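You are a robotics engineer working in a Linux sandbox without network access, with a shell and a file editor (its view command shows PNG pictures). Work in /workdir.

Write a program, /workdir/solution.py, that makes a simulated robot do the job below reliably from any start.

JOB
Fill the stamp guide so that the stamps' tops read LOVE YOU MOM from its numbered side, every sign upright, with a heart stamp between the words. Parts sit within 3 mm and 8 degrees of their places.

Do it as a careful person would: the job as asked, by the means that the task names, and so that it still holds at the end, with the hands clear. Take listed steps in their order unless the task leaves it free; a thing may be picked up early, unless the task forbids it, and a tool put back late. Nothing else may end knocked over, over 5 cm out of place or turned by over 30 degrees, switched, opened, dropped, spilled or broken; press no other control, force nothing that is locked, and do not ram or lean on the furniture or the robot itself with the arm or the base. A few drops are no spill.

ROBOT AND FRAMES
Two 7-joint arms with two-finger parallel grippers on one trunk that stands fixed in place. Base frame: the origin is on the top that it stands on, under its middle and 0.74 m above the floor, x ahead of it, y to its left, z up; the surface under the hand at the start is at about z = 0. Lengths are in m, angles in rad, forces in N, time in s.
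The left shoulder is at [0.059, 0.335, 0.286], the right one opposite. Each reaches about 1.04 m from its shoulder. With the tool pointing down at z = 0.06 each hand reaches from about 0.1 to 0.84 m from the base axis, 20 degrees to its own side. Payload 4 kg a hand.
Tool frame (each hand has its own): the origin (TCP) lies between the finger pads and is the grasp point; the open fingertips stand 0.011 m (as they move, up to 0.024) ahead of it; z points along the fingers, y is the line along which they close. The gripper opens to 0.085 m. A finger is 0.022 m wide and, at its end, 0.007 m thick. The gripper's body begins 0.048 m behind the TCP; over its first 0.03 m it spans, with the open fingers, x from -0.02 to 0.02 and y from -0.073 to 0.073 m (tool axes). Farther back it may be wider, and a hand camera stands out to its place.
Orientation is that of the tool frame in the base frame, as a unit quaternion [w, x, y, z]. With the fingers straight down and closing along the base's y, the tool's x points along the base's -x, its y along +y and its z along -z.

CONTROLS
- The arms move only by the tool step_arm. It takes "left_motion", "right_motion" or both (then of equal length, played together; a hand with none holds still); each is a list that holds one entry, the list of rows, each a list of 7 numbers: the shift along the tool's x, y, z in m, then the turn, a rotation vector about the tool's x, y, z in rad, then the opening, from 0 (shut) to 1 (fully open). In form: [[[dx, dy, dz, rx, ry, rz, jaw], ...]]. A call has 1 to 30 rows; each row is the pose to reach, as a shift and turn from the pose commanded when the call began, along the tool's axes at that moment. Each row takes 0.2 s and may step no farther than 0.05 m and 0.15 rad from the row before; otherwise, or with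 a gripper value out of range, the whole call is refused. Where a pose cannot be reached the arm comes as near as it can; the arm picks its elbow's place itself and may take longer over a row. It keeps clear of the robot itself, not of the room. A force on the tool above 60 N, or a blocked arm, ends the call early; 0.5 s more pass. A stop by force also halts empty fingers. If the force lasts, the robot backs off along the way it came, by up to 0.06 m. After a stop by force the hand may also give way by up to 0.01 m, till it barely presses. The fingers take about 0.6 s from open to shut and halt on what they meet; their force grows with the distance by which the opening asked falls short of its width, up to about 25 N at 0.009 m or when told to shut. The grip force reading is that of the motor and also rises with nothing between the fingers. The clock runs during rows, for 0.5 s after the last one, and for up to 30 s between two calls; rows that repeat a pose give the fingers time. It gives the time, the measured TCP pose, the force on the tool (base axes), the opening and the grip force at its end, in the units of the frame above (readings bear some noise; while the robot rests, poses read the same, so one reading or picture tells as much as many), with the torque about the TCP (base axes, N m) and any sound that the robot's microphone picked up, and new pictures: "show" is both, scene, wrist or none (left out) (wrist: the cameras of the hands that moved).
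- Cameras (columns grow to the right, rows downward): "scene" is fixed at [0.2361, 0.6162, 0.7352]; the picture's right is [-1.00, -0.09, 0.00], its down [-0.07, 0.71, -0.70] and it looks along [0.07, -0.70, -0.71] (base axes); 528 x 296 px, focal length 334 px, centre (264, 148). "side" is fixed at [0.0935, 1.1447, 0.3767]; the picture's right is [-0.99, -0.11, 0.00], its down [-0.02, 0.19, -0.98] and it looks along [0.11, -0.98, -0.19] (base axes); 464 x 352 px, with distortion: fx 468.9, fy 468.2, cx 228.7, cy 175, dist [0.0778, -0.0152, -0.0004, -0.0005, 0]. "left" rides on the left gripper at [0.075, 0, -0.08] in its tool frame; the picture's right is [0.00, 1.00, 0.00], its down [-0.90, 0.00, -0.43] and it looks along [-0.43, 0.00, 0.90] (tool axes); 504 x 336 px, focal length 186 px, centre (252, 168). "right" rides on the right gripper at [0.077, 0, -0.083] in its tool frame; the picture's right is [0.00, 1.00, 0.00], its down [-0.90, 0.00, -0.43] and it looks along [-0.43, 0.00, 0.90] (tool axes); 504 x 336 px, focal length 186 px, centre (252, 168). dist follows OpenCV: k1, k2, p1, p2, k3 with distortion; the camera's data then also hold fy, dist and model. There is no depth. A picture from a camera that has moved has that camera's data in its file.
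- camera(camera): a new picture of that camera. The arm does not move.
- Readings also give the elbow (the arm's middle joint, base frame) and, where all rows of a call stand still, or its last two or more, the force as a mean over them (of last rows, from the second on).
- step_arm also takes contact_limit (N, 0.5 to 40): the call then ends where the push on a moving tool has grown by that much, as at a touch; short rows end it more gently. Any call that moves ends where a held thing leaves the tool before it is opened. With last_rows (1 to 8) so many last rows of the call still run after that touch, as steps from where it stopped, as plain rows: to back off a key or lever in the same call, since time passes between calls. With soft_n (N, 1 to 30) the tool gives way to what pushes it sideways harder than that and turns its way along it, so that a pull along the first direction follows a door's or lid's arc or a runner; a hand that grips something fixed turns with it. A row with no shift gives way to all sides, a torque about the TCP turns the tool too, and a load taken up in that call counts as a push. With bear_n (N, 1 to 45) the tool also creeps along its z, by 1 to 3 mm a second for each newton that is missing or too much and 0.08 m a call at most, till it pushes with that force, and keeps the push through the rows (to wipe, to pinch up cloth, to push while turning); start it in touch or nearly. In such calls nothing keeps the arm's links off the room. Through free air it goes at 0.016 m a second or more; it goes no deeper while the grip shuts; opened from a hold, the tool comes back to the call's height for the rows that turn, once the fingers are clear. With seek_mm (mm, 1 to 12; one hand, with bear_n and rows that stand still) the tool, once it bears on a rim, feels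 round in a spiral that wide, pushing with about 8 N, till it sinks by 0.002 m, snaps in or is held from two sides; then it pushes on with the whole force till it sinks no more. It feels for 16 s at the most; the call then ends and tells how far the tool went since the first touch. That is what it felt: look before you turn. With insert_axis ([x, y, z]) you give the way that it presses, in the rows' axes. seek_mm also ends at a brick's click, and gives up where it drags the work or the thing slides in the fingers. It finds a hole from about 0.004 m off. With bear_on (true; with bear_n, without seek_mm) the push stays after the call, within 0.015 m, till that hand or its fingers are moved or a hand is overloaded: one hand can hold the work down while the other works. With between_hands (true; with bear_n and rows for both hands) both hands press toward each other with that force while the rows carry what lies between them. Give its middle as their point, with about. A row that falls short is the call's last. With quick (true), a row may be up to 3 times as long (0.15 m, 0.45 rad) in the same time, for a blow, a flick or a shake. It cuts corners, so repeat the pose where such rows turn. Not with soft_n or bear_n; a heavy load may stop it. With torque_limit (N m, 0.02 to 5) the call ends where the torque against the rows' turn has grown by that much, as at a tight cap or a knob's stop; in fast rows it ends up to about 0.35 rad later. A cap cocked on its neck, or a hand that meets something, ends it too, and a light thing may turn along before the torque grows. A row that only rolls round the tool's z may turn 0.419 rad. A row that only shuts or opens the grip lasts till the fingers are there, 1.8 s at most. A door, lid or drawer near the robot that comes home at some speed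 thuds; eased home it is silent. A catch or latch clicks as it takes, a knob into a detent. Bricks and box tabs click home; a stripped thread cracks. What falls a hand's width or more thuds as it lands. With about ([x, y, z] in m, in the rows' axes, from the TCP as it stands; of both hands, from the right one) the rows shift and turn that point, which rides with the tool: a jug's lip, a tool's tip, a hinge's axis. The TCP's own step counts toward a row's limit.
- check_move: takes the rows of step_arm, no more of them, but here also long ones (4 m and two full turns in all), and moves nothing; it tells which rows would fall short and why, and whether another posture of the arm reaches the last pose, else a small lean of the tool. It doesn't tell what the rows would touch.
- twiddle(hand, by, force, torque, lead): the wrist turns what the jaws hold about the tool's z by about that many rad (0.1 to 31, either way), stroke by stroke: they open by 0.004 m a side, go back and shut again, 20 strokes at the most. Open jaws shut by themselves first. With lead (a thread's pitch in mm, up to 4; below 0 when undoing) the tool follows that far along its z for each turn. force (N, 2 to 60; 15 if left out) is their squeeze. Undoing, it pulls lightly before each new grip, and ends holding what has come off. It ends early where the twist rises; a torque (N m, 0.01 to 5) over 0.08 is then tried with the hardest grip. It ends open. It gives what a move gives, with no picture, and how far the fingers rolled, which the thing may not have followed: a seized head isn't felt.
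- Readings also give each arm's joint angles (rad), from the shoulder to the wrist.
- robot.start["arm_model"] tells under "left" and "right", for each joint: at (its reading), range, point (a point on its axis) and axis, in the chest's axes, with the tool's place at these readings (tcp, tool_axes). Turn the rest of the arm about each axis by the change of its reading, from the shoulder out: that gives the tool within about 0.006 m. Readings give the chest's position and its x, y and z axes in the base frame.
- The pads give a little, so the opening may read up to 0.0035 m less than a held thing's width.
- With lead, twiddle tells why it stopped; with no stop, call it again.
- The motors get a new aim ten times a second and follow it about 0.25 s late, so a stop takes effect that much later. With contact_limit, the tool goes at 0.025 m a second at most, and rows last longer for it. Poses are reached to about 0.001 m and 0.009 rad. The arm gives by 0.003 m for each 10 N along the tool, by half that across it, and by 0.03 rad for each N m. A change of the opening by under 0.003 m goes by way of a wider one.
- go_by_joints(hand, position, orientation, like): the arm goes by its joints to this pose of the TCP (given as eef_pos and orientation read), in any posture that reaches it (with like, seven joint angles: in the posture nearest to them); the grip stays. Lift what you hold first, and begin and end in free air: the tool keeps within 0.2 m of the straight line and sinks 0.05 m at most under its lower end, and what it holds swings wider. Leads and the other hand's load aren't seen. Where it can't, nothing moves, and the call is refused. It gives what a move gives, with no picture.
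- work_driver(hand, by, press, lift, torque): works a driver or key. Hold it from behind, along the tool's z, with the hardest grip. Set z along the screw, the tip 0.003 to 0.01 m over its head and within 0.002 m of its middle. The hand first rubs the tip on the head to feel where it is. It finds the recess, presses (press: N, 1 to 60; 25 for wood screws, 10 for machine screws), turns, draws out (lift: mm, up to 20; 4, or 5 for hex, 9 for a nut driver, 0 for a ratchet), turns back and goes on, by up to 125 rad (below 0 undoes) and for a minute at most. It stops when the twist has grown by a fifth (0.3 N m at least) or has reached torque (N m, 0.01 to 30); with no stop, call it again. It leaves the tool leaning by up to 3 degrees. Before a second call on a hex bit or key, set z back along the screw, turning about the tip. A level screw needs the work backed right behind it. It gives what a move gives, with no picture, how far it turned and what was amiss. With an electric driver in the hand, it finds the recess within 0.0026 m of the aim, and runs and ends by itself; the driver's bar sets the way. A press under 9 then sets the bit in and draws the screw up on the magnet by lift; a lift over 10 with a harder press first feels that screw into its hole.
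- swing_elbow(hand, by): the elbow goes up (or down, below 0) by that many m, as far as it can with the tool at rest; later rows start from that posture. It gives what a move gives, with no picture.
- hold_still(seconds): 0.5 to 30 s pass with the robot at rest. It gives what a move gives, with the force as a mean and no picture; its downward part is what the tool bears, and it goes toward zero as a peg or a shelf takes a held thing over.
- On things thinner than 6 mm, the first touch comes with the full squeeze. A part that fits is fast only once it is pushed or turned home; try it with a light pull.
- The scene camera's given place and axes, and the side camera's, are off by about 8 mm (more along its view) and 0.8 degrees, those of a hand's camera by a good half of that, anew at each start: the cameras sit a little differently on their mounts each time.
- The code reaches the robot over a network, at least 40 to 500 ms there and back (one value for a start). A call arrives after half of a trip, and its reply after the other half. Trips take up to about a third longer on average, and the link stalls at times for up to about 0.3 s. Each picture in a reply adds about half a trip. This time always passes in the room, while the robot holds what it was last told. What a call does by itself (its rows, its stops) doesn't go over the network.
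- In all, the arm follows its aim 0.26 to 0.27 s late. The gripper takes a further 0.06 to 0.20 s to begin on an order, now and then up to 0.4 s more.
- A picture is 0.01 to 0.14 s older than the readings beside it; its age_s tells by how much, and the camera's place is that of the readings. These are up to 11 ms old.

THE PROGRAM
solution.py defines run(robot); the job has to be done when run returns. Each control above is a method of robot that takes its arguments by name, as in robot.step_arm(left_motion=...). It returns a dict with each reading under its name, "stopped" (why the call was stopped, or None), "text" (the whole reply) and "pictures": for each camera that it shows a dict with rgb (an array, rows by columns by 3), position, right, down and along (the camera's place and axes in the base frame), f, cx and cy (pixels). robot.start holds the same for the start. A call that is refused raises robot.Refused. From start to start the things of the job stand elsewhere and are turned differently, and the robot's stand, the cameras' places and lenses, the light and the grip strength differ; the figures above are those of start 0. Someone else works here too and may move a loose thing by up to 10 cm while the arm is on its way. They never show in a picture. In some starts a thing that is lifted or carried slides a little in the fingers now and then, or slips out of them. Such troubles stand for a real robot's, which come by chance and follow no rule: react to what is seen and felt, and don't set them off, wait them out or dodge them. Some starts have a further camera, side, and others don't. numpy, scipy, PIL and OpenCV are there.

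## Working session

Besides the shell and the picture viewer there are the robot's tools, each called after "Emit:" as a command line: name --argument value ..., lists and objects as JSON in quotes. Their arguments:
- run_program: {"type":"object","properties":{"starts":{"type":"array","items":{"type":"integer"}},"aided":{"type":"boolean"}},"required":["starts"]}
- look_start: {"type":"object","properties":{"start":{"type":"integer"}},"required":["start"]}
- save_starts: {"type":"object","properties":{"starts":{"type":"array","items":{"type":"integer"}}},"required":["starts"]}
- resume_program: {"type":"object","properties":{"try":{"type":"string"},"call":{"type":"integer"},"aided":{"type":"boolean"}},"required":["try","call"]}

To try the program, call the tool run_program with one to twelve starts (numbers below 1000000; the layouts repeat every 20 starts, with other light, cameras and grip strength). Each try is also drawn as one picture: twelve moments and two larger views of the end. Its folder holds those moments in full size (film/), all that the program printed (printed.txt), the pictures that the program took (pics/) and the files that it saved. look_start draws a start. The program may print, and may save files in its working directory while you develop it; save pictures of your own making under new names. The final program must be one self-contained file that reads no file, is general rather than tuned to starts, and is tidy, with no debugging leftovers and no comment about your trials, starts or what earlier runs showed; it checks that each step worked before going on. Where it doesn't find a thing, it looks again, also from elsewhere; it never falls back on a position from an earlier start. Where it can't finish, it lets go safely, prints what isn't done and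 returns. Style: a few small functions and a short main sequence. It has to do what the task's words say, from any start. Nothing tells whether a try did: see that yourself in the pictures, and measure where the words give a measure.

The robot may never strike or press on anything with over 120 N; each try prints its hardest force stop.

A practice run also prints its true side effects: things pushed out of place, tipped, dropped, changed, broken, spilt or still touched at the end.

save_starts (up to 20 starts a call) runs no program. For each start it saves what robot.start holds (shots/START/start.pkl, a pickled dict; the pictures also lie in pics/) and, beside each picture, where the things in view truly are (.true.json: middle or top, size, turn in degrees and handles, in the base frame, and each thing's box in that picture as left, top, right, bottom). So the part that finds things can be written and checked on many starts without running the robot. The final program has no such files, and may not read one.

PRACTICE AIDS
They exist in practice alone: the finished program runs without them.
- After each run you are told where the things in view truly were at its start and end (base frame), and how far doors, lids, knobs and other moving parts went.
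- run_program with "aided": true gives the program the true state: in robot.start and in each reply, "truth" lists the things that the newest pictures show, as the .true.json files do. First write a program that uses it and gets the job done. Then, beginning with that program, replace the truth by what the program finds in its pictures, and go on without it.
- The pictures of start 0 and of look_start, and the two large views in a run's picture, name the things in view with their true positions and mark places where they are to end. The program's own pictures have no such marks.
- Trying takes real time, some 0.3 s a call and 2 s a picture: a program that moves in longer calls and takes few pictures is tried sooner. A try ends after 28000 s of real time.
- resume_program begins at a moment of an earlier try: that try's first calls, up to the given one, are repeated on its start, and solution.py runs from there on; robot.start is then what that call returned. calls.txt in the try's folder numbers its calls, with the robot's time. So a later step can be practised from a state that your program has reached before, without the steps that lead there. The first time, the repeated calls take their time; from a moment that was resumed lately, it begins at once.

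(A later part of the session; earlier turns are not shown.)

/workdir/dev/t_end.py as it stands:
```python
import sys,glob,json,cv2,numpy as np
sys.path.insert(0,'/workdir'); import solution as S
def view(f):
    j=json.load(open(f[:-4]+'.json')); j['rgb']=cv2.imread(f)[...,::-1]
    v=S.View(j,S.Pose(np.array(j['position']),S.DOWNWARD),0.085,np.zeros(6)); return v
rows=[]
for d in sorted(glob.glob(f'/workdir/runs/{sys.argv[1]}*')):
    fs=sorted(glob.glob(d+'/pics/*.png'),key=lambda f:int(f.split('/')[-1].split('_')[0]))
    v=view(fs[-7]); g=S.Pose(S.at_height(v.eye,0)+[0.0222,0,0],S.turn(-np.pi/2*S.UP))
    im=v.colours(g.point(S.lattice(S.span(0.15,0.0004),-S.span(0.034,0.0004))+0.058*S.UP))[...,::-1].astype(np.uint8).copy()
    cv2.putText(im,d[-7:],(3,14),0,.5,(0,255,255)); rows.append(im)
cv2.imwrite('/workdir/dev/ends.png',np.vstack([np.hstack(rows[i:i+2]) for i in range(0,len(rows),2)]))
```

Emit:
run_program --starts '[1001,2003,3005,4007,5008,6009,7010,8015,9017,10018]'

```text
start 1001: the program ran to its end; ended at 754 s after 296 calls; force stops 0; side effects: none; picture: runs/022_start1001/film.png
truly, at the start (base frame, m): letter stamp middle [0.38, 0.277, 0.027], turned 90.0 degrees; letter stamp middle [0.26, -0.103, 0.027], turned -87.0 degrees; letter stamp middle [0.38, 0.387, 0.027], turned 83.0 degrees; letter stamp middle [0.38, -0.103, 0.027], turned -84.0 degrees; heart stamp middle [0.32, 0.277, 0.027], turned -90.0 degrees; letter stamp middle [0.38, -0.213, 0.027], turned -174.0 degrees; letter stamp middle [0.267, 0.379, 0.027], turned -93.0 degrees; letter stamp middle [0.273, -0.231, 0.027], turned -98.0 degrees; heart stamp middle [0.391, 0.322, 0.027], turned 64.0 degrees; letter stamp middle [0.32, -0.158,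 0.027], turned -3.0 degrees; letter stamp middle [0.302, 0.324, 0.027], turned 128.0 degrees; letter stamp middle [0.26, 0.277, 0.027], turned 6.0 degrees; letter r stamp middle [0.32, -0.103, 0.027], turned 172.0 degrees; letter t stamp middle [0.38, -0.158, 0.027], turned 3.0 degrees; letter n stamp middle [0.32, 0.387, 0.027], turned -82.0 degrees; letter d stamp middle [0.26, -0.158, 0.027], turned 89.0 degrees
truly, at the end (base frame, m): letter stamp middle [0.3, 0.197, 0.039], turned -90.0 degrees; letter stamp middle [0.3, 0.077, 0.039], turned -91.0 degrees; letter stamp middle [0.3, 0.157, 0.039], turned -90.0 degrees; letter stamp middle [0.3, 0.137, 0.039], turned -90.0 degrees; heart stamp middle [0.3, 0.117, 0.039], turned -90.0 degrees; letter stamp middle [0.3, 0.097, 0.039], turned -90.0 degrees; letter stamp middle [0.3, -0.003, 0.039], turned -90.0 degrees; letter stamp middle [0.3, 0.057, 0.039], turned -90.0 degrees; heart stamp middle [0.3, 0.037, 0.039], turned -90.0 degrees; letter stamp middle [0.3, 0.017, 0.039], turned -90.0 degrees; letter stamp middle [0.3, 0.177, 0.039], turned -90.0 degrees; letter stamp middle [0.3, -0.023, 0.039], turned -90.0 degrees; letter n stamp middle [0.32, 0.387, 0.027], turned -82.0 degrees; letter a stamp middle [0.26, 0.332, 0.027], turned 83.0 degrees; letter s stamp middle [0.32, -0.213, 0.027], turned -97.0 degrees; letter t stamp middle [0.38, -0.158, 0.027], turned 3.0 degrees

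start 2003: the program ran to its end; ended at 618 s after 244 calls; force stops 0; side effects: none; picture: runs/022_start2003/film.png
truly, at the start (base frame, m): letter stamp middle [0.43, 0.177, 0.027], turned 90.0 degrees; letter stamp middle [0.31, -0.203, 0.027], turned -87.0 degrees; letter stamp middle [0.43, 0.287, 0.027], turned 83.0 degrees; letter stamp middle [0.43, -0.203, 0.027], turned -84.0 degrees; heart stamp middle [0.37, 0.177, 0.027], turned -90.0 degrees; letter stamp middle [0.43, -0.313, 0.027], turned -174.0 degrees; letter stamp middle [0.31, 0.287, 0.027], turned 100.0 degrees; letter stamp middle [0.31, -0.313, 0.027], turned -6.0 degrees; heart stamp middle [0.425, 0.248, 0.027], turned -116.0 degrees; letter stamp middle [0.357, -0.275, 0.027], turned -50.0 degrees; letter stamp middle [0.37, 0.232, 0.027], turned 85.0 degrees; letter stamp middle [0.292, 0.195, 0.027], turned -118.0 degrees; letter r stamp middle [0.37, -0.203, 0.027], turned 172.0 degrees; letter t stamp middle [0.43, -0.258, 0.027], turned 3.0 degrees; letter s stamp middle [0.37, -0.313, 0.027], turned -97.0 degrees; letter d stamp middle [0.31, -0.258, 0.027], turned 89.0 degrees
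truly, at the end (base frame, m): letter stamp middle [0.35, 0.097, 0.039], turned -90.0 degrees; letter stamp middle [0.35, -0.023, 0.039], turned -90.0 degrees; letter stamp middle [0.35, 0.057, 0.039], turned -90.0 degrees; letter stamp middle [0.35, 0.037, 0.039], turned -90.0 degrees; heart stamp middle [0.35, 0.017, 0.039], turned -90.0 degrees; letter stamp middle [0.35, -0.003, 0.039], turned -90.0 degrees; letter stamp middle [0.35, -0.103, 0.039], turned -90.0 degrees; letter stamp middle [0.35, -0.043, 0.039], turned -90.0 degrees; heart stamp middle [0.35, -0.063, 0.039], turned -90.0 degrees; letter stamp middle [0.35, -0.083, 0.039], turned -90.0 degrees; letter stamp middle [0.35, 0.077, 0.039], turned -90.0 degrees; letter stamp middle [0.35, -0.123, 0.039], turned -90.0 degrees; letter s stamp middle [0.37, -0.313, 0.027], turned -97.0 degrees; letter n stamp middle [0.37, 0.287, 0.027], turned -82.0 degrees; letter t stamp middle [0.43, -0.258, 0.027], turned 3.0 degrees; pink t-shirt middle [0.326, 0.526, 0.032], its own corners (two of the hem, then the upper outer ends) [[0.241, 0.512, 0.002], [0.318, 0.53, 0.001], [0.374, 0.428, 0.001], [0.269, 0.6, 0.001]], the middle of its top edge [0.416, 0.499, 0.002], 20% lying open

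start 3005: the program ran to its end; ended at 680 s after 244 calls; force stops 0; side effects: none; picture: runs/022_start3005/film.png
truly, at the start (base frame, m): letter stamp middle [0.43, 0.227, 0.027], turned 90.0 degrees; letter stamp middle [0.307, -0.166, 0.027], turned 131.0 degrees; letter stamp middle [0.43, 0.337, 0.027], turned 83.0 degrees; letter stamp middle [0.43, -0.153, 0.027], turned -84.0 degrees; heart stamp middle [0.37, 0.227, 0.027], turned -90.0 degrees; letter stamp middle [0.43, -0.263, 0.027], turned -174.0 degrees; letter stamp middle [0.31, 0.337, 0.027], turned 100.0 degrees; letter stamp middle [0.321, -0.248, 0.027], turned -113.0 degrees; heart stamp middle [0.43, 0.282, 0.027], turned -90.0 degrees; letter stamp middle [0.386, -0.212, 0.027], turned 137.0 degrees; letter stamp middle [0.37, 0.282, 0.027], turned 85.0 degrees; letter stamp middle [0.31, 0.227, 0.027], turned 6.0 degrees; letter n stamp middle [0.37, 0.337, 0.027], turned -82.0 degrees; letter a stamp middle [0.31, 0.282, 0.027], turned 83.0 degrees; letter r stamp middle [0.37, -0.153, 0.027], turned 172.0 degrees; letter d stamp middle [0.31, -0.208, 0.027], turned 89.0 degrees
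truly, at the end (base frame, m): letter stamp middle [0.35, 0.147, 0.039], turned -90.0 degrees; letter stamp middle [0.35, 0.027, 0.039], turned -90.0 degrees; letter stamp middle [0.35, 0.107, 0.039], turned -90.0 degrees; letter stamp middle [0.35, 0.087, 0.039], turned -90.0 degrees; heart stamp middle [0.35, 0.067, 0.039], turned -90.0 degrees; letter stamp middle [0.35, 0.047, 0.039], turned -90.0 degrees; letter stamp middle [0.35, -0.053, 0.039], turned -90.0 degrees; letter stamp middle [0.35, 0.007, 0.039], turned -90.0 degrees; heart stamp middle [0.35, -0.013, 0.039], turned -90.0 degrees; letter stamp middle [0.35, -0.033, 0.039], turned -90.0 degrees; letter stamp middle [0.35, 0.127, 0.039], turned -91.0 degrees; letter stamp middle [0.35, -0.073, 0.039], turned -90.0 degrees; letter n stamp middle [0.37, 0.337, 0.027], turned -82.0 degrees; letter s stamp middle [0.37, -0.263, 0.027], turned -97.0 degrees; letter a stamp middle [0.31, 0.282, 0.027], turned 83.0 degrees; letter t stamp middle [0.43, -0.208, 0.027], turned 3.0 degrees

start 4007: the program ran to its end; ended at 731 s after 273 calls; force stops 0; side effects: none; picture: runs/022_start4007/film.png
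truly, at the start (base frame, m): letter stamp middle [0.38, 0.277, 0.027], turned 90.0 degrees; letter stamp middle [0.26, -0.103, 0.027], turned -87.0 degrees; letter stamp middle [0.38, 0.387, 0.027], turned 83.0 degrees; letter stamp middle [0.386, -0.084, 0.027], turned 18.0 degrees; heart stamp middle [0.32, 0.277, 0.027], turned -90.0 degrees; letter stamp middle [0.387, -0.198, 0.027], turned -37.0 degrees; letter stamp middle [0.26, 0.387, 0.027], turned 100.0 degrees; letter stamp middle [0.273, -0.199, 0.027], turned 139.0 degrees; heart stamp middle [0.368, 0.33, 0.027], turned 171.0 degrees; letter stamp middle [0.32, -0.158, 0.027], turned -3.0 degrees; letter stamp middle [0.32, 0.332, 0.027], turned 85.0 degrees; letter stamp middle [0.26, 0.277, 0.027], turned 6.0 degrees; letter t stamp middle [0.38, -0.158, 0.027], turned 3.0 degrees; letter n stamp middle [0.32, 0.387, 0.027], turned -82.0 degrees; letter r stamp middle [0.32, -0.103, 0.027], turned 172.0 degrees; letter s stamp middle [0.32, -0.213, 0.027], turned -97.0 degrees
truly, at the end (base frame, m): letter stamp middle [0.3, 0.197, 0.039], turned -90.0 degrees; letter stamp middle [0.3, 0.077, 0.039], turned -90.0 degrees; letter stamp middle [0.3, 0.157, 0.039], turned -90.0 degrees; letter stamp middle [0.3, 0.137, 0.039], turned -90.0 degrees; heart stamp middle [0.3, 0.117, 0.039], turned -90.0 degrees; letter stamp middle [0.3, 0.097, 0.039], turned -90.0 degrees; letter stamp middle [0.3, -0.003, 0.039], turned -90.0 degrees; letter stamp middle [0.3, 0.057, 0.039], turned -90.0 degrees; heart stamp middle [0.3, 0.037, 0.039], turned -90.0 degrees; letter stamp middle [0.3, 0.017, 0.039], turned -90.0 degrees; letter stamp middle [0.3, 0.177, 0.039], turned -90.0 degrees; letter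 stamp middle [0.3, -0.023, 0.039], turned -90.0 degrees; letter n stamp middle [0.32, 0.387, 0.027], turned -82.0 degrees; letter a stamp middle [0.26, 0.332, 0.027], turned 83.0 degrees; letter s stamp middle [0.32, -0.213, 0.027], turned -97.0 degrees; letter t stamp middle [0.38, -0.158, 0.027], turned 3.0 degrees

start 5008: the program ran to its end; ended at 763 s after 285 calls; force stops 0; side effects: none; picture: runs/022_start5008/film.png
truly, at the start (base frame, m): letter stamp middle [0.38, 0.227, 0.027], turned 90.0 degrees; letter stamp middle [0.26, -0.153, 0.027], turned -87.0 degrees; letter stamp middle [0.38, 0.337, 0.027], turned 83.0 degrees; letter stamp middle [0.398, -0.158, 0.027], turned 92.0 degrees; heart stamp middle [0.32, 0.227, 0.027], turned -90.0 degrees; letter stamp middle [0.396, -0.264, 0.027], turned 83.0 degrees; letter stamp middle [0.26, 0.337, 0.027], turned 100.0 degrees; letter stamp middle [0.275, -0.28, 0.027], turned 154.0 degrees; heart stamp middle [0.38, 0.282, 0.027], turned -90.0 degrees; letter stamp middle [0.32, -0.208, 0.027], turned -3.0 degrees; letter stamp middle [0.32, 0.282, 0.027], turned 85.0 degrees; letter stamp middle [0.26, 0.227, 0.027], turned 6.0 degrees; letter t stamp middle [0.38, -0.208, 0.027], turned 3.0 degrees; letter r stamp middle [0.32, -0.153, 0.027], turned 172.0 degrees; letter n stamp middle [0.32, 0.337, 0.027], turned -82.0 degrees; stamp guide middle [0.3, 0.037, 0.021], turned -90.0 degrees
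truly, at the end (base frame, m): letter stamp middle [0.3, 0.147, 0.039], turned -90.0 degrees; letter stamp middle [0.3, 0.027, 0.039], turned -90.0 degrees; letter stamp middle [0.3, 0.107, 0.039], turned -90.0 degrees; letter stamp middle [0.3, 0.087, 0.039], turned -90.0 degrees; heart stamp middle [0.3, 0.067, 0.039], turned -90.0 degrees; letter stamp middle [0.3, 0.047, 0.039], turned -90.0 degrees; letter stamp middle [0.3, -0.053, 0.039], turned -90.0 degrees; letter stamp middle [0.3, 0.007, 0.039], turned -90.0 degrees; heart stamp middle [0.3, -0.013, 0.039], turned -90.0 degrees; letter stamp middle [0.3, -0.033, 0.039], turned -90.0 degrees; letter stamp middle [0.3, 0.127, 0.039], turned -90.0 degrees; letter stamp middle [0.3, -0.073, 0.039], turned -90.0 degrees; letter n stamp middle [0.32, 0.337, 0.027], turned -82.0 degrees; letter s stamp middle [0.32, -0.263, 0.027], turned -97.0 degrees; letter t stamp middle [0.38, -0.208, 0.027], turned 3.0 degrees; letter a stamp middle [0.26, 0.282, 0.027], turned 83.0 degrees

start 6009: the program ran to its end; ended at 745 s after 282 calls; force stops 0; side effects: none; picture: runs/022_start6009/film.png
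truly, at the start (base frame, m): letter stamp middle [0.38, 0.177, 0.027], turned 90.0 degrees; letter stamp middle [0.26, -0.203, 0.027], turned -87.0 degrees; letter stamp middle [0.38, 0.287, 0.027], turned 83.0 degrees; letter stamp middle [0.38, -0.203, 0.027], turned -84.0 degrees; heart stamp middle [0.32, 0.177, 0.027], turned -90.0 degrees; letter stamp middle [0.38, -0.313, 0.027], turned -174.0 degrees; letter stamp middle [0.26, 0.287, 0.027], turned 100.0 degrees; letter stamp middle [0.26, -0.313, 0.027], turned -6.0 degrees; heart stamp middle [0.38, 0.232, 0.027], turned -90.0 degrees; letter stamp middle [0.312, -0.267, 0.027], turned 88.0 degrees; letter stamp middle [0.33, 0.238, 0.027], turned 119.0 degrees; letter stamp middle [0.252, 0.165, 0.027], turned 61.0 degrees; letter t stamp middle [0.38, -0.258, 0.027], turned 3.0 degrees; letter r stamp middle [0.32, -0.203, 0.027], turned 172.0 degrees; letter s stamp middle [0.32, -0.313, 0.027], turned -97.0 degrees; letter n stamp middle [0.32, 0.287, 0.027], turned -82.0 degrees
truly, at the end (base frame, m): letter stamp middle [0.3, 0.097, 0.039], turned -90.0 degrees; letter stamp middle [0.3, -0.023, 0.039], turned -91.0 degrees; letter stamp middle [0.3, 0.057, 0.039], turned -90.0 degrees; letter stamp middle [0.3, 0.037, 0.039], turned -89.0 degrees; heart stamp middle [0.3, 0.017, 0.039], turned -90.0 degrees; letter stamp middle [0.3, -0.003, 0.039], turned -90.0 degrees; letter stamp middle [0.3, -0.103, 0.039], turned -90.0 degrees; letter stamp middle [0.3, -0.043, 0.039], turned -90.0 degrees; heart stamp middle [0.3, -0.063, 0.039], turned -90.0 degrees; letter stamp middle [0.3, -0.083, 0.039], turned -90.0 degrees; letter stamp middle [0.3, 0.077, 0.039], turned -90.0 degrees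; letter stamp middle [0.3, -0.123, 0.039], turned -90.0 degrees; letter s stamp middle [0.32, -0.313, 0.027], turned -97.0 degrees; letter t stamp middle [0.38, -0.258, 0.027], turned 3.0 degrees; letter n stamp middle [0.32, 0.287, 0.027], turned -82.0 degrees; pink t-shirt middle [0.276, 0.526, 0.032], its own corners (two of the hem, then the upper outer ends) [[0.191, 0.512, 0.002], [0.268, 0.53, 0.001], [0.324, 0.428, 0.001], [0.219, 0.6, 0.001]], the middle of its top edge [0.366, 0.499, 0.002], 20% lying open

start 7010: the program ran to its end; ended at 659 s after 247 calls; force stops 0; side effects: none; picture: runs/022_start7010/film.png
truly, at the start (base frame, m): letter stamp middle [0.43, 0.077, 0.027], turned 90.0 degrees; letter stamp middle [0.31, -0.303, 0.027], turned -87.0 degrees; letter stamp middle [0.43, 0.187, 0.027], turned 83.0 degrees; letter stamp middle [0.446, -0.288, 0.027], turned -46.0 degrees; heart stamp middle [0.37, 0.077, 0.027], turned -90.0 degrees; letter stamp middle [0.43, -0.413, 0.027], turned -174.0 degrees; letter stamp middle [0.31, 0.187, 0.027], turned 100.0 degrees; letter stamp middle [0.31, -0.413, 0.027], turned -6.0 degrees; heart stamp middle [0.43, 0.132, 0.027], turned -90.0 degrees; letter stamp middle [0.37, -0.358, 0.027], turned -3.0 degrees; letter stamp middle [0.375, 0.114, 0.027], turned -1.0 degrees; letter stamp middle [0.31, 0.077, 0.027], turned 6.0 degrees; letter t stamp middle [0.43, -0.358, 0.027], turned 3.0 degrees; letter r stamp middle [0.37, -0.303, 0.027], turned 172.0 degrees; letter s stamp middle [0.37, -0.413, 0.027], turned -97.0 degrees; letter n stamp middle [0.37, 0.187, 0.027], turned -82.0 degrees
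truly, at the end (base frame, m): letter stamp middle [0.35, -0.003, 0.039], turned -90.0 degrees; letter stamp middle [0.351, -0.123, 0.039], turned -90.0 degrees; letter stamp middle [0.35, -0.043, 0.039], turned -90.0 degrees; letter stamp middle [0.351, -0.063, 0.039], turned -90.0 degrees; heart stamp middle [0.351, -0.083, 0.039], turned -90.0 degrees; letter stamp middle [0.351, -0.103, 0.039], turned -90.0 degrees; letter stamp middle [0.351, -0.203, 0.039], turned -90.0 degrees; letter stamp middle [0.35, -0.143, 0.039], turned -91.0 degrees; heart stamp middle [0.35, -0.163, 0.039], turned -90.0 degrees; letter stamp middle [0.35, -0.183, 0.039], turned -90.0 degrees; letter stamp middle [0.35, -0.023, 0.039], turned -90.0 degrees; letter stamp middle [0.351, -0.223, 0.039], turned -90.0 degrees; letter t stamp middle [0.43, -0.358, 0.027], turned 3.0 degrees; letter s stamp middle [0.37, -0.413, 0.027], turned -97.0 degrees; pink t-shirt middle [0.326, 0.427, 0.032], its own corners (two of the hem, then the upper outer ends) [[0.241, 0.412, 0.002], [0.318, 0.431, 0.001], [0.374, 0.328, 0.001], [0.269, 0.5, 0.001]], the middle of its top edge [0.415, 0.399, 0.002], 20% lying open; letter r stamp middle [0.37, -0.303, 0.027], turned 172.0 degrees

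start 8015: the program ran to its end; ended at 721 s after 247 calls; force stops 0; side effects: none; picture: runs/022_start8015/film.png
truly, at the start (base frame, m): letter stamp middle [0.43, 0.127, 0.027], turned 90.0 degrees; letter stamp middle [0.314, -0.26, 0.027], turned 47.0 degrees; letter stamp middle [0.43, 0.237, 0.027], turned 83.0 degrees; letter stamp middle [0.43, -0.253, 0.027], turned -84.0 degrees; heart stamp middle [0.37, 0.127, 0.027], turned -90.0 degrees; letter stamp middle [0.43, -0.363, 0.027], turned -174.0 degrees; letter stamp middle [0.31, 0.237, 0.027], turned 100.0 degrees; letter stamp middle [0.31, -0.363, 0.027], turned -6.0 degrees; heart stamp middle [0.43, 0.182, 0.027], turned -90.0 degrees; letter stamp middle [0.37, -0.308, 0.027], turned -3.0 degrees; letter stamp middle [0.37, 0.182, 0.027], turned 85.0 degrees; letter stamp middle [0.31, 0.127, 0.027], turned 6.0 degrees; letter t stamp middle [0.43, -0.308, 0.027], turned 3.0 degrees; letter r stamp middle [0.37, -0.253, 0.027], turned 172.0 degrees; letter s stamp middle [0.37, -0.363, 0.027], turned -97.0 degrees; letter n stamp middle [0.37, 0.237, 0.027], turned -82.0 degrees
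truly, at the end (base frame, m): letter stamp middle [0.35, 0.047, 0.039], turned -90.0 degrees; letter stamp middle [0.35, -0.073, 0.039], turned -90.0 degrees; letter stamp middle [0.35, 0.007, 0.039], turned -90.0 degrees; letter stamp middle [0.35, -0.013, 0.039], turned -90.0 degrees; heart stamp middle [0.35, -0.033, 0.039], turned -90.0 degrees; letter stamp middle [0.35, -0.053, 0.039], turned -89.0 degrees; letter stamp middle [0.35, -0.153, 0.039], turned -89.0 degrees; letter stamp middle [0.35, -0.093, 0.039], turned -90.0 degrees; heart stamp middle [0.35, -0.113, 0.039], turned -90.0 degrees; letter stamp middle [0.35, -0.133, 0.039], turned -90.0 degrees; letter stamp middle [0.35, 0.027, 0.039], turned -90.0 degrees; letter stamp middle [0.35, -0.173, 0.039], turned -90.0 degrees; letter s stamp middle [0.37, -0.363, 0.027], turned -97.0 degrees; letter t stamp middle [0.43, -0.308, 0.027], turned 3.0 degrees; pink t-shirt middle [0.326, 0.476, 0.032], its own corners (two of the hem, then the upper outer ends) [[0.241, 0.462, 0.002], [0.318, 0.48, 0.001], [0.374, 0.378, 0.001], [0.269, 0.55, 0.001]], the middle of its top edge [0.416, 0.449, 0.002], 20% lying open; letter d stamp middle [0.31, -0.308, 0.027], turned 89.0 degrees

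start 9017: the program ran to its end; ended at 883 s after 323 calls; force stops 0; side effects: none; picture: runs/022_start9017/film.png
truly, at the start (base frame, m): letter stamp middle [0.38, 0.077, 0.027], turned 90.0 degrees; letter stamp middle [0.277, -0.312, 0.027], turned 17.0 degrees; letter stamp middle [0.38, 0.187, 0.027], turned 83.0 degrees; letter stamp middle [0.38, -0.303, 0.027], turned -84.0 degrees; heart stamp middle [0.323, 0.06, 0.027], turned -160.0 degrees; letter stamp middle [0.38, -0.413, 0.027], turned -174.0 degrees; letter stamp middle [0.26, 0.187, 0.027], turned 100.0 degrees; letter stamp middle [0.26, -0.413, 0.027], turned -6.0 degrees; heart stamp middle [0.381, 0.119, 0.027], turned -62.0 degrees; letter stamp middle [0.305, -0.376, 0.027], turned 172.0 degrees; letter stamp middle [0.32, 0.132, 0.027], turned 85.0 degrees; letter stamp middle [0.26, 0.077, 0.027], turned 6.0 degrees; letter t stamp middle [0.38, -0.358, 0.027], turned 3.0 degrees; letter s stamp middle [0.32, -0.413, 0.027], turned -97.0 degrees; letter r stamp middle [0.32, -0.303, 0.027], turned 172.0 degrees; letter d stamp middle [0.26, -0.358, 0.027], turned 89.0 degrees
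truly, at the end (base frame, m): letter stamp middle [0.3, -0.003, 0.039], turned -90.0 degrees; letter stamp middle [0.3, -0.123, 0.039], turned -90.0 degrees; letter stamp middle [0.3, -0.043, 0.039], turned -90.0 degrees; letter stamp middle [0.3, -0.063, 0.039], turned -90.0 degrees; heart stamp middle [0.3, -0.083, 0.039], turned -90.0 degrees; letter stamp middle [0.3, -0.103, 0.039], turned -90.0 degrees; letter stamp middle [0.3, -0.203, 0.039], turned -90.0 degrees; letter stamp middle [0.3, -0.143, 0.039], turned -90.0 degrees; heart stamp middle [0.3, -0.163, 0.039], turned -90.0 degrees; letter stamp middle [0.3, -0.183, 0.039], turned -90.0 degrees; letter stamp middle [0.3, -0.023, 0.039], turned -90.0 degrees; letter stamp middle [0.3, -0.223, 0.039], turned -90.0 degrees; letter t stamp middle [0.38, -0.358, 0.027], turned 3.0 degrees; letter s stamp middle [0.32, -0.413, 0.027], turned -97.0 degrees; letter r stamp middle [0.32, -0.303, 0.027], turned 172.0 degrees; pink t-shirt middle [0.276, 0.427, 0.032], its own corners (two of the hem, then the upper outer ends) [[0.191, 0.412, 0.002], [0.268, 0.431, 0.001], [0.324, 0.328, 0.001], [0.219, 0.5, 0.001]], the middle of its top edge [0.365, 0.399, 0.002], 20% lying open
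A step did not work: stopped in row 13 (left hand): the held thing left the tool; the commanded pose is now the measured one
A step did not work: stopped in row 20 (left hand): the held thing left the tool; the commanded pose is now the measured one

start 10018: the program ran to its end; ended at 1077 s after 357 calls; force stops 0; side effects: none; picture: runs/022_start10018/film.png
truly, at the start (base frame, m): letter stamp middle [0.38, 0.177, 0.027], turned 90.0 degrees; letter stamp middle [0.26, -0.203, 0.027], turned -87.0 degrees; letter stamp middle [0.38, 0.287, 0.027], turned 83.0 degrees; letter stamp middle [0.38, -0.203, 0.027], turned -84.0 degrees; heart stamp middle [0.32, 0.177, 0.027], turned -90.0 degrees; letter stamp middle [0.372, -0.331, 0.027], turned 77.0 degrees; letter stamp middle [0.26, 0.287, 0.027], turned 100.0 degrees; letter stamp middle [0.26, -0.313, 0.027], turned -6.0 degrees; heart stamp middle [0.38, 0.232, 0.027], turned -90.0 degrees; letter stamp middle [0.32, -0.258, 0.027], turned -3.0 degrees; letter stamp middle [0.32, 0.232, 0.027], turned 85.0 degrees; letter stamp middle [0.26, 0.177, 0.027], turned 6.0 degrees; letter t stamp middle [0.38, -0.258, 0.027], turned 3.0 degrees; letter r stamp middle [0.32, -0.203, 0.027], turned 172.0 degrees; letter s stamp middle [0.32, -0.313, 0.027], turned -97.0 degrees; letter n stamp middle [0.32, 0.287, 0.027], turned -82.0 degrees
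truly, at the end (base frame, m): letter stamp middle [0.3, 0.097, 0.039], turned -90.0 degrees; letter stamp middle [0.3, -0.023, 0.039], turned -90.0 degrees; letter stamp middle [0.3, 0.057, 0.039], turned -90.0 degrees; letter stamp middle [0.3, 0.037, 0.039], turned -90.0 degrees; heart stamp middle [0.3, 0.017, 0.039], turned -89.0 degrees; letter stamp middle [0.3, -0.003, 0.039], turned -90.0 degrees; letter stamp middle [0.3, -0.103, 0.039], turned -90.0 degrees; letter stamp middle [0.3, -0.043, 0.039], turned -90.0 degrees; heart stamp middle [0.3, -0.063, 0.039], turned -90.0 degrees; letter stamp middle [0.3, -0.083, 0.039], turned -90.0 degrees; letter stamp middle [0.3, 0.077, 0.039], turned -90.0 degrees; letter stamp middle [0.3, -0.123, 0.039], turned -90.0 degrees; letter s stamp middle [0.32, -0.313, 0.027], turned -97.0 degrees; letter t stamp middle [0.38, -0.258, 0.027], turned 3.0 degrees; letter n stamp middle [0.32, 0.287, 0.027], turned -82.0 degrees; pink t-shirt middle [0.276, 0.527, 0.032], its own corners (two of the hem, then the upper outer ends) [[0.19, 0.512, 0.002], [0.268, 0.531, 0.001], [0.324, 0.428, 0.001], [0.219, 0.6, 0.001]], the middle of its top edge [0.365, 0.499, 0.002], 20% lying open
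A step did not work: stopped in row 1 (left hand): the held thing left the tool; the commanded pose is now the measured one
A step did not work: the stamp has slid in the fingers
A step did not work: stopped in row 1 (left hand): the held thing left the tool; the commanded pose is now the measured one
```

```bash
cd /workdir && export OMP_NUM_THREADS=1 OPENBLAS_NUM_THREADS=1; python3 dev/t_end.py 022; cmp solution.py runs/022_start1001/solution.py && echo "solution.py is the tested file"; grep -c "Not done" runs/022*/printed.txt | tr '\n' ' '; grep -n "^ *#" solution.py | cut -c1-130
```

```text
solution.py is the tested file
runs/022_start1001/printed.txt:0 runs/022_start10018/printed.txt:0 runs/022_start2003/printed.txt:0 runs/022_start3005/printed.txt:0 runs/022_start4007/printed.txt:0 runs/022_start5008/printed.txt:0 runs/022_start6009/printed.txt:0 runs/022_start7010/printed.txt:0 runs/022_start8015/printed.txt:0 runs/022_start9017/printed.txt:0 17:# The things, in m. In a stamp's or the guide's own axes, x is the way of reading and y is "up" on the page.
30:# The robot, in m.
40:# The pictures: their blur in px, and the points at which a stamp's top is compared, closely (m) and roughly (mm).
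45:# Pen strokes of the signs as x, y, x, y, ... in mm from the middle of a stamp's top; the heart is filled.
183:# ---------------------------------------------------------------- seeing
532:# ---------------------------------------------------------------- moving
670:# ---------------------------------------------------------------- keeping track of the things
809:# ---------------------------------------------------------------- planning
957:# ---------------------------------------------------------------- handling the stamps
```

View /workdir/dev/ends.png

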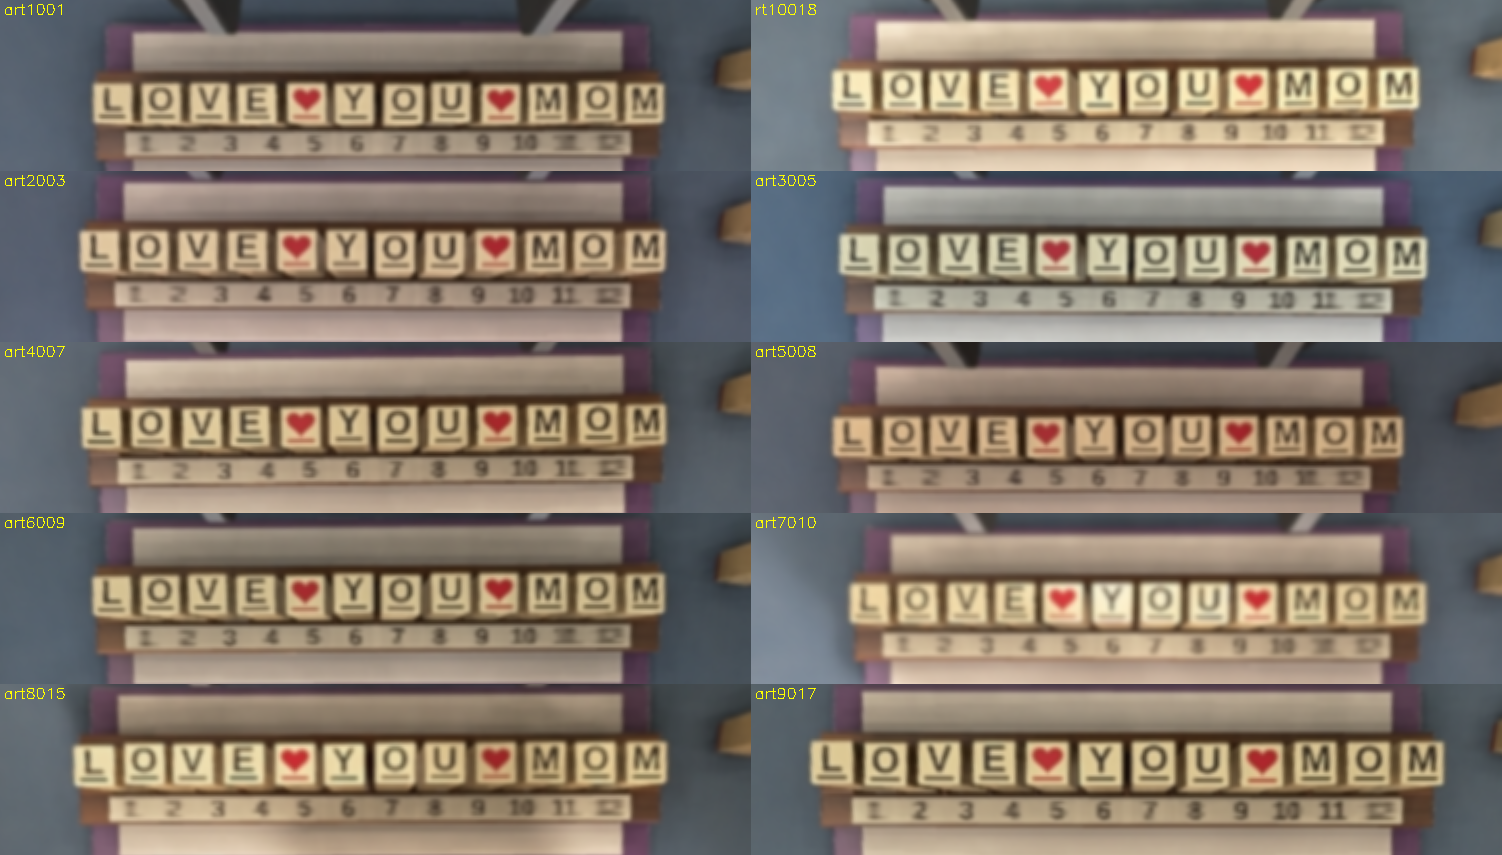

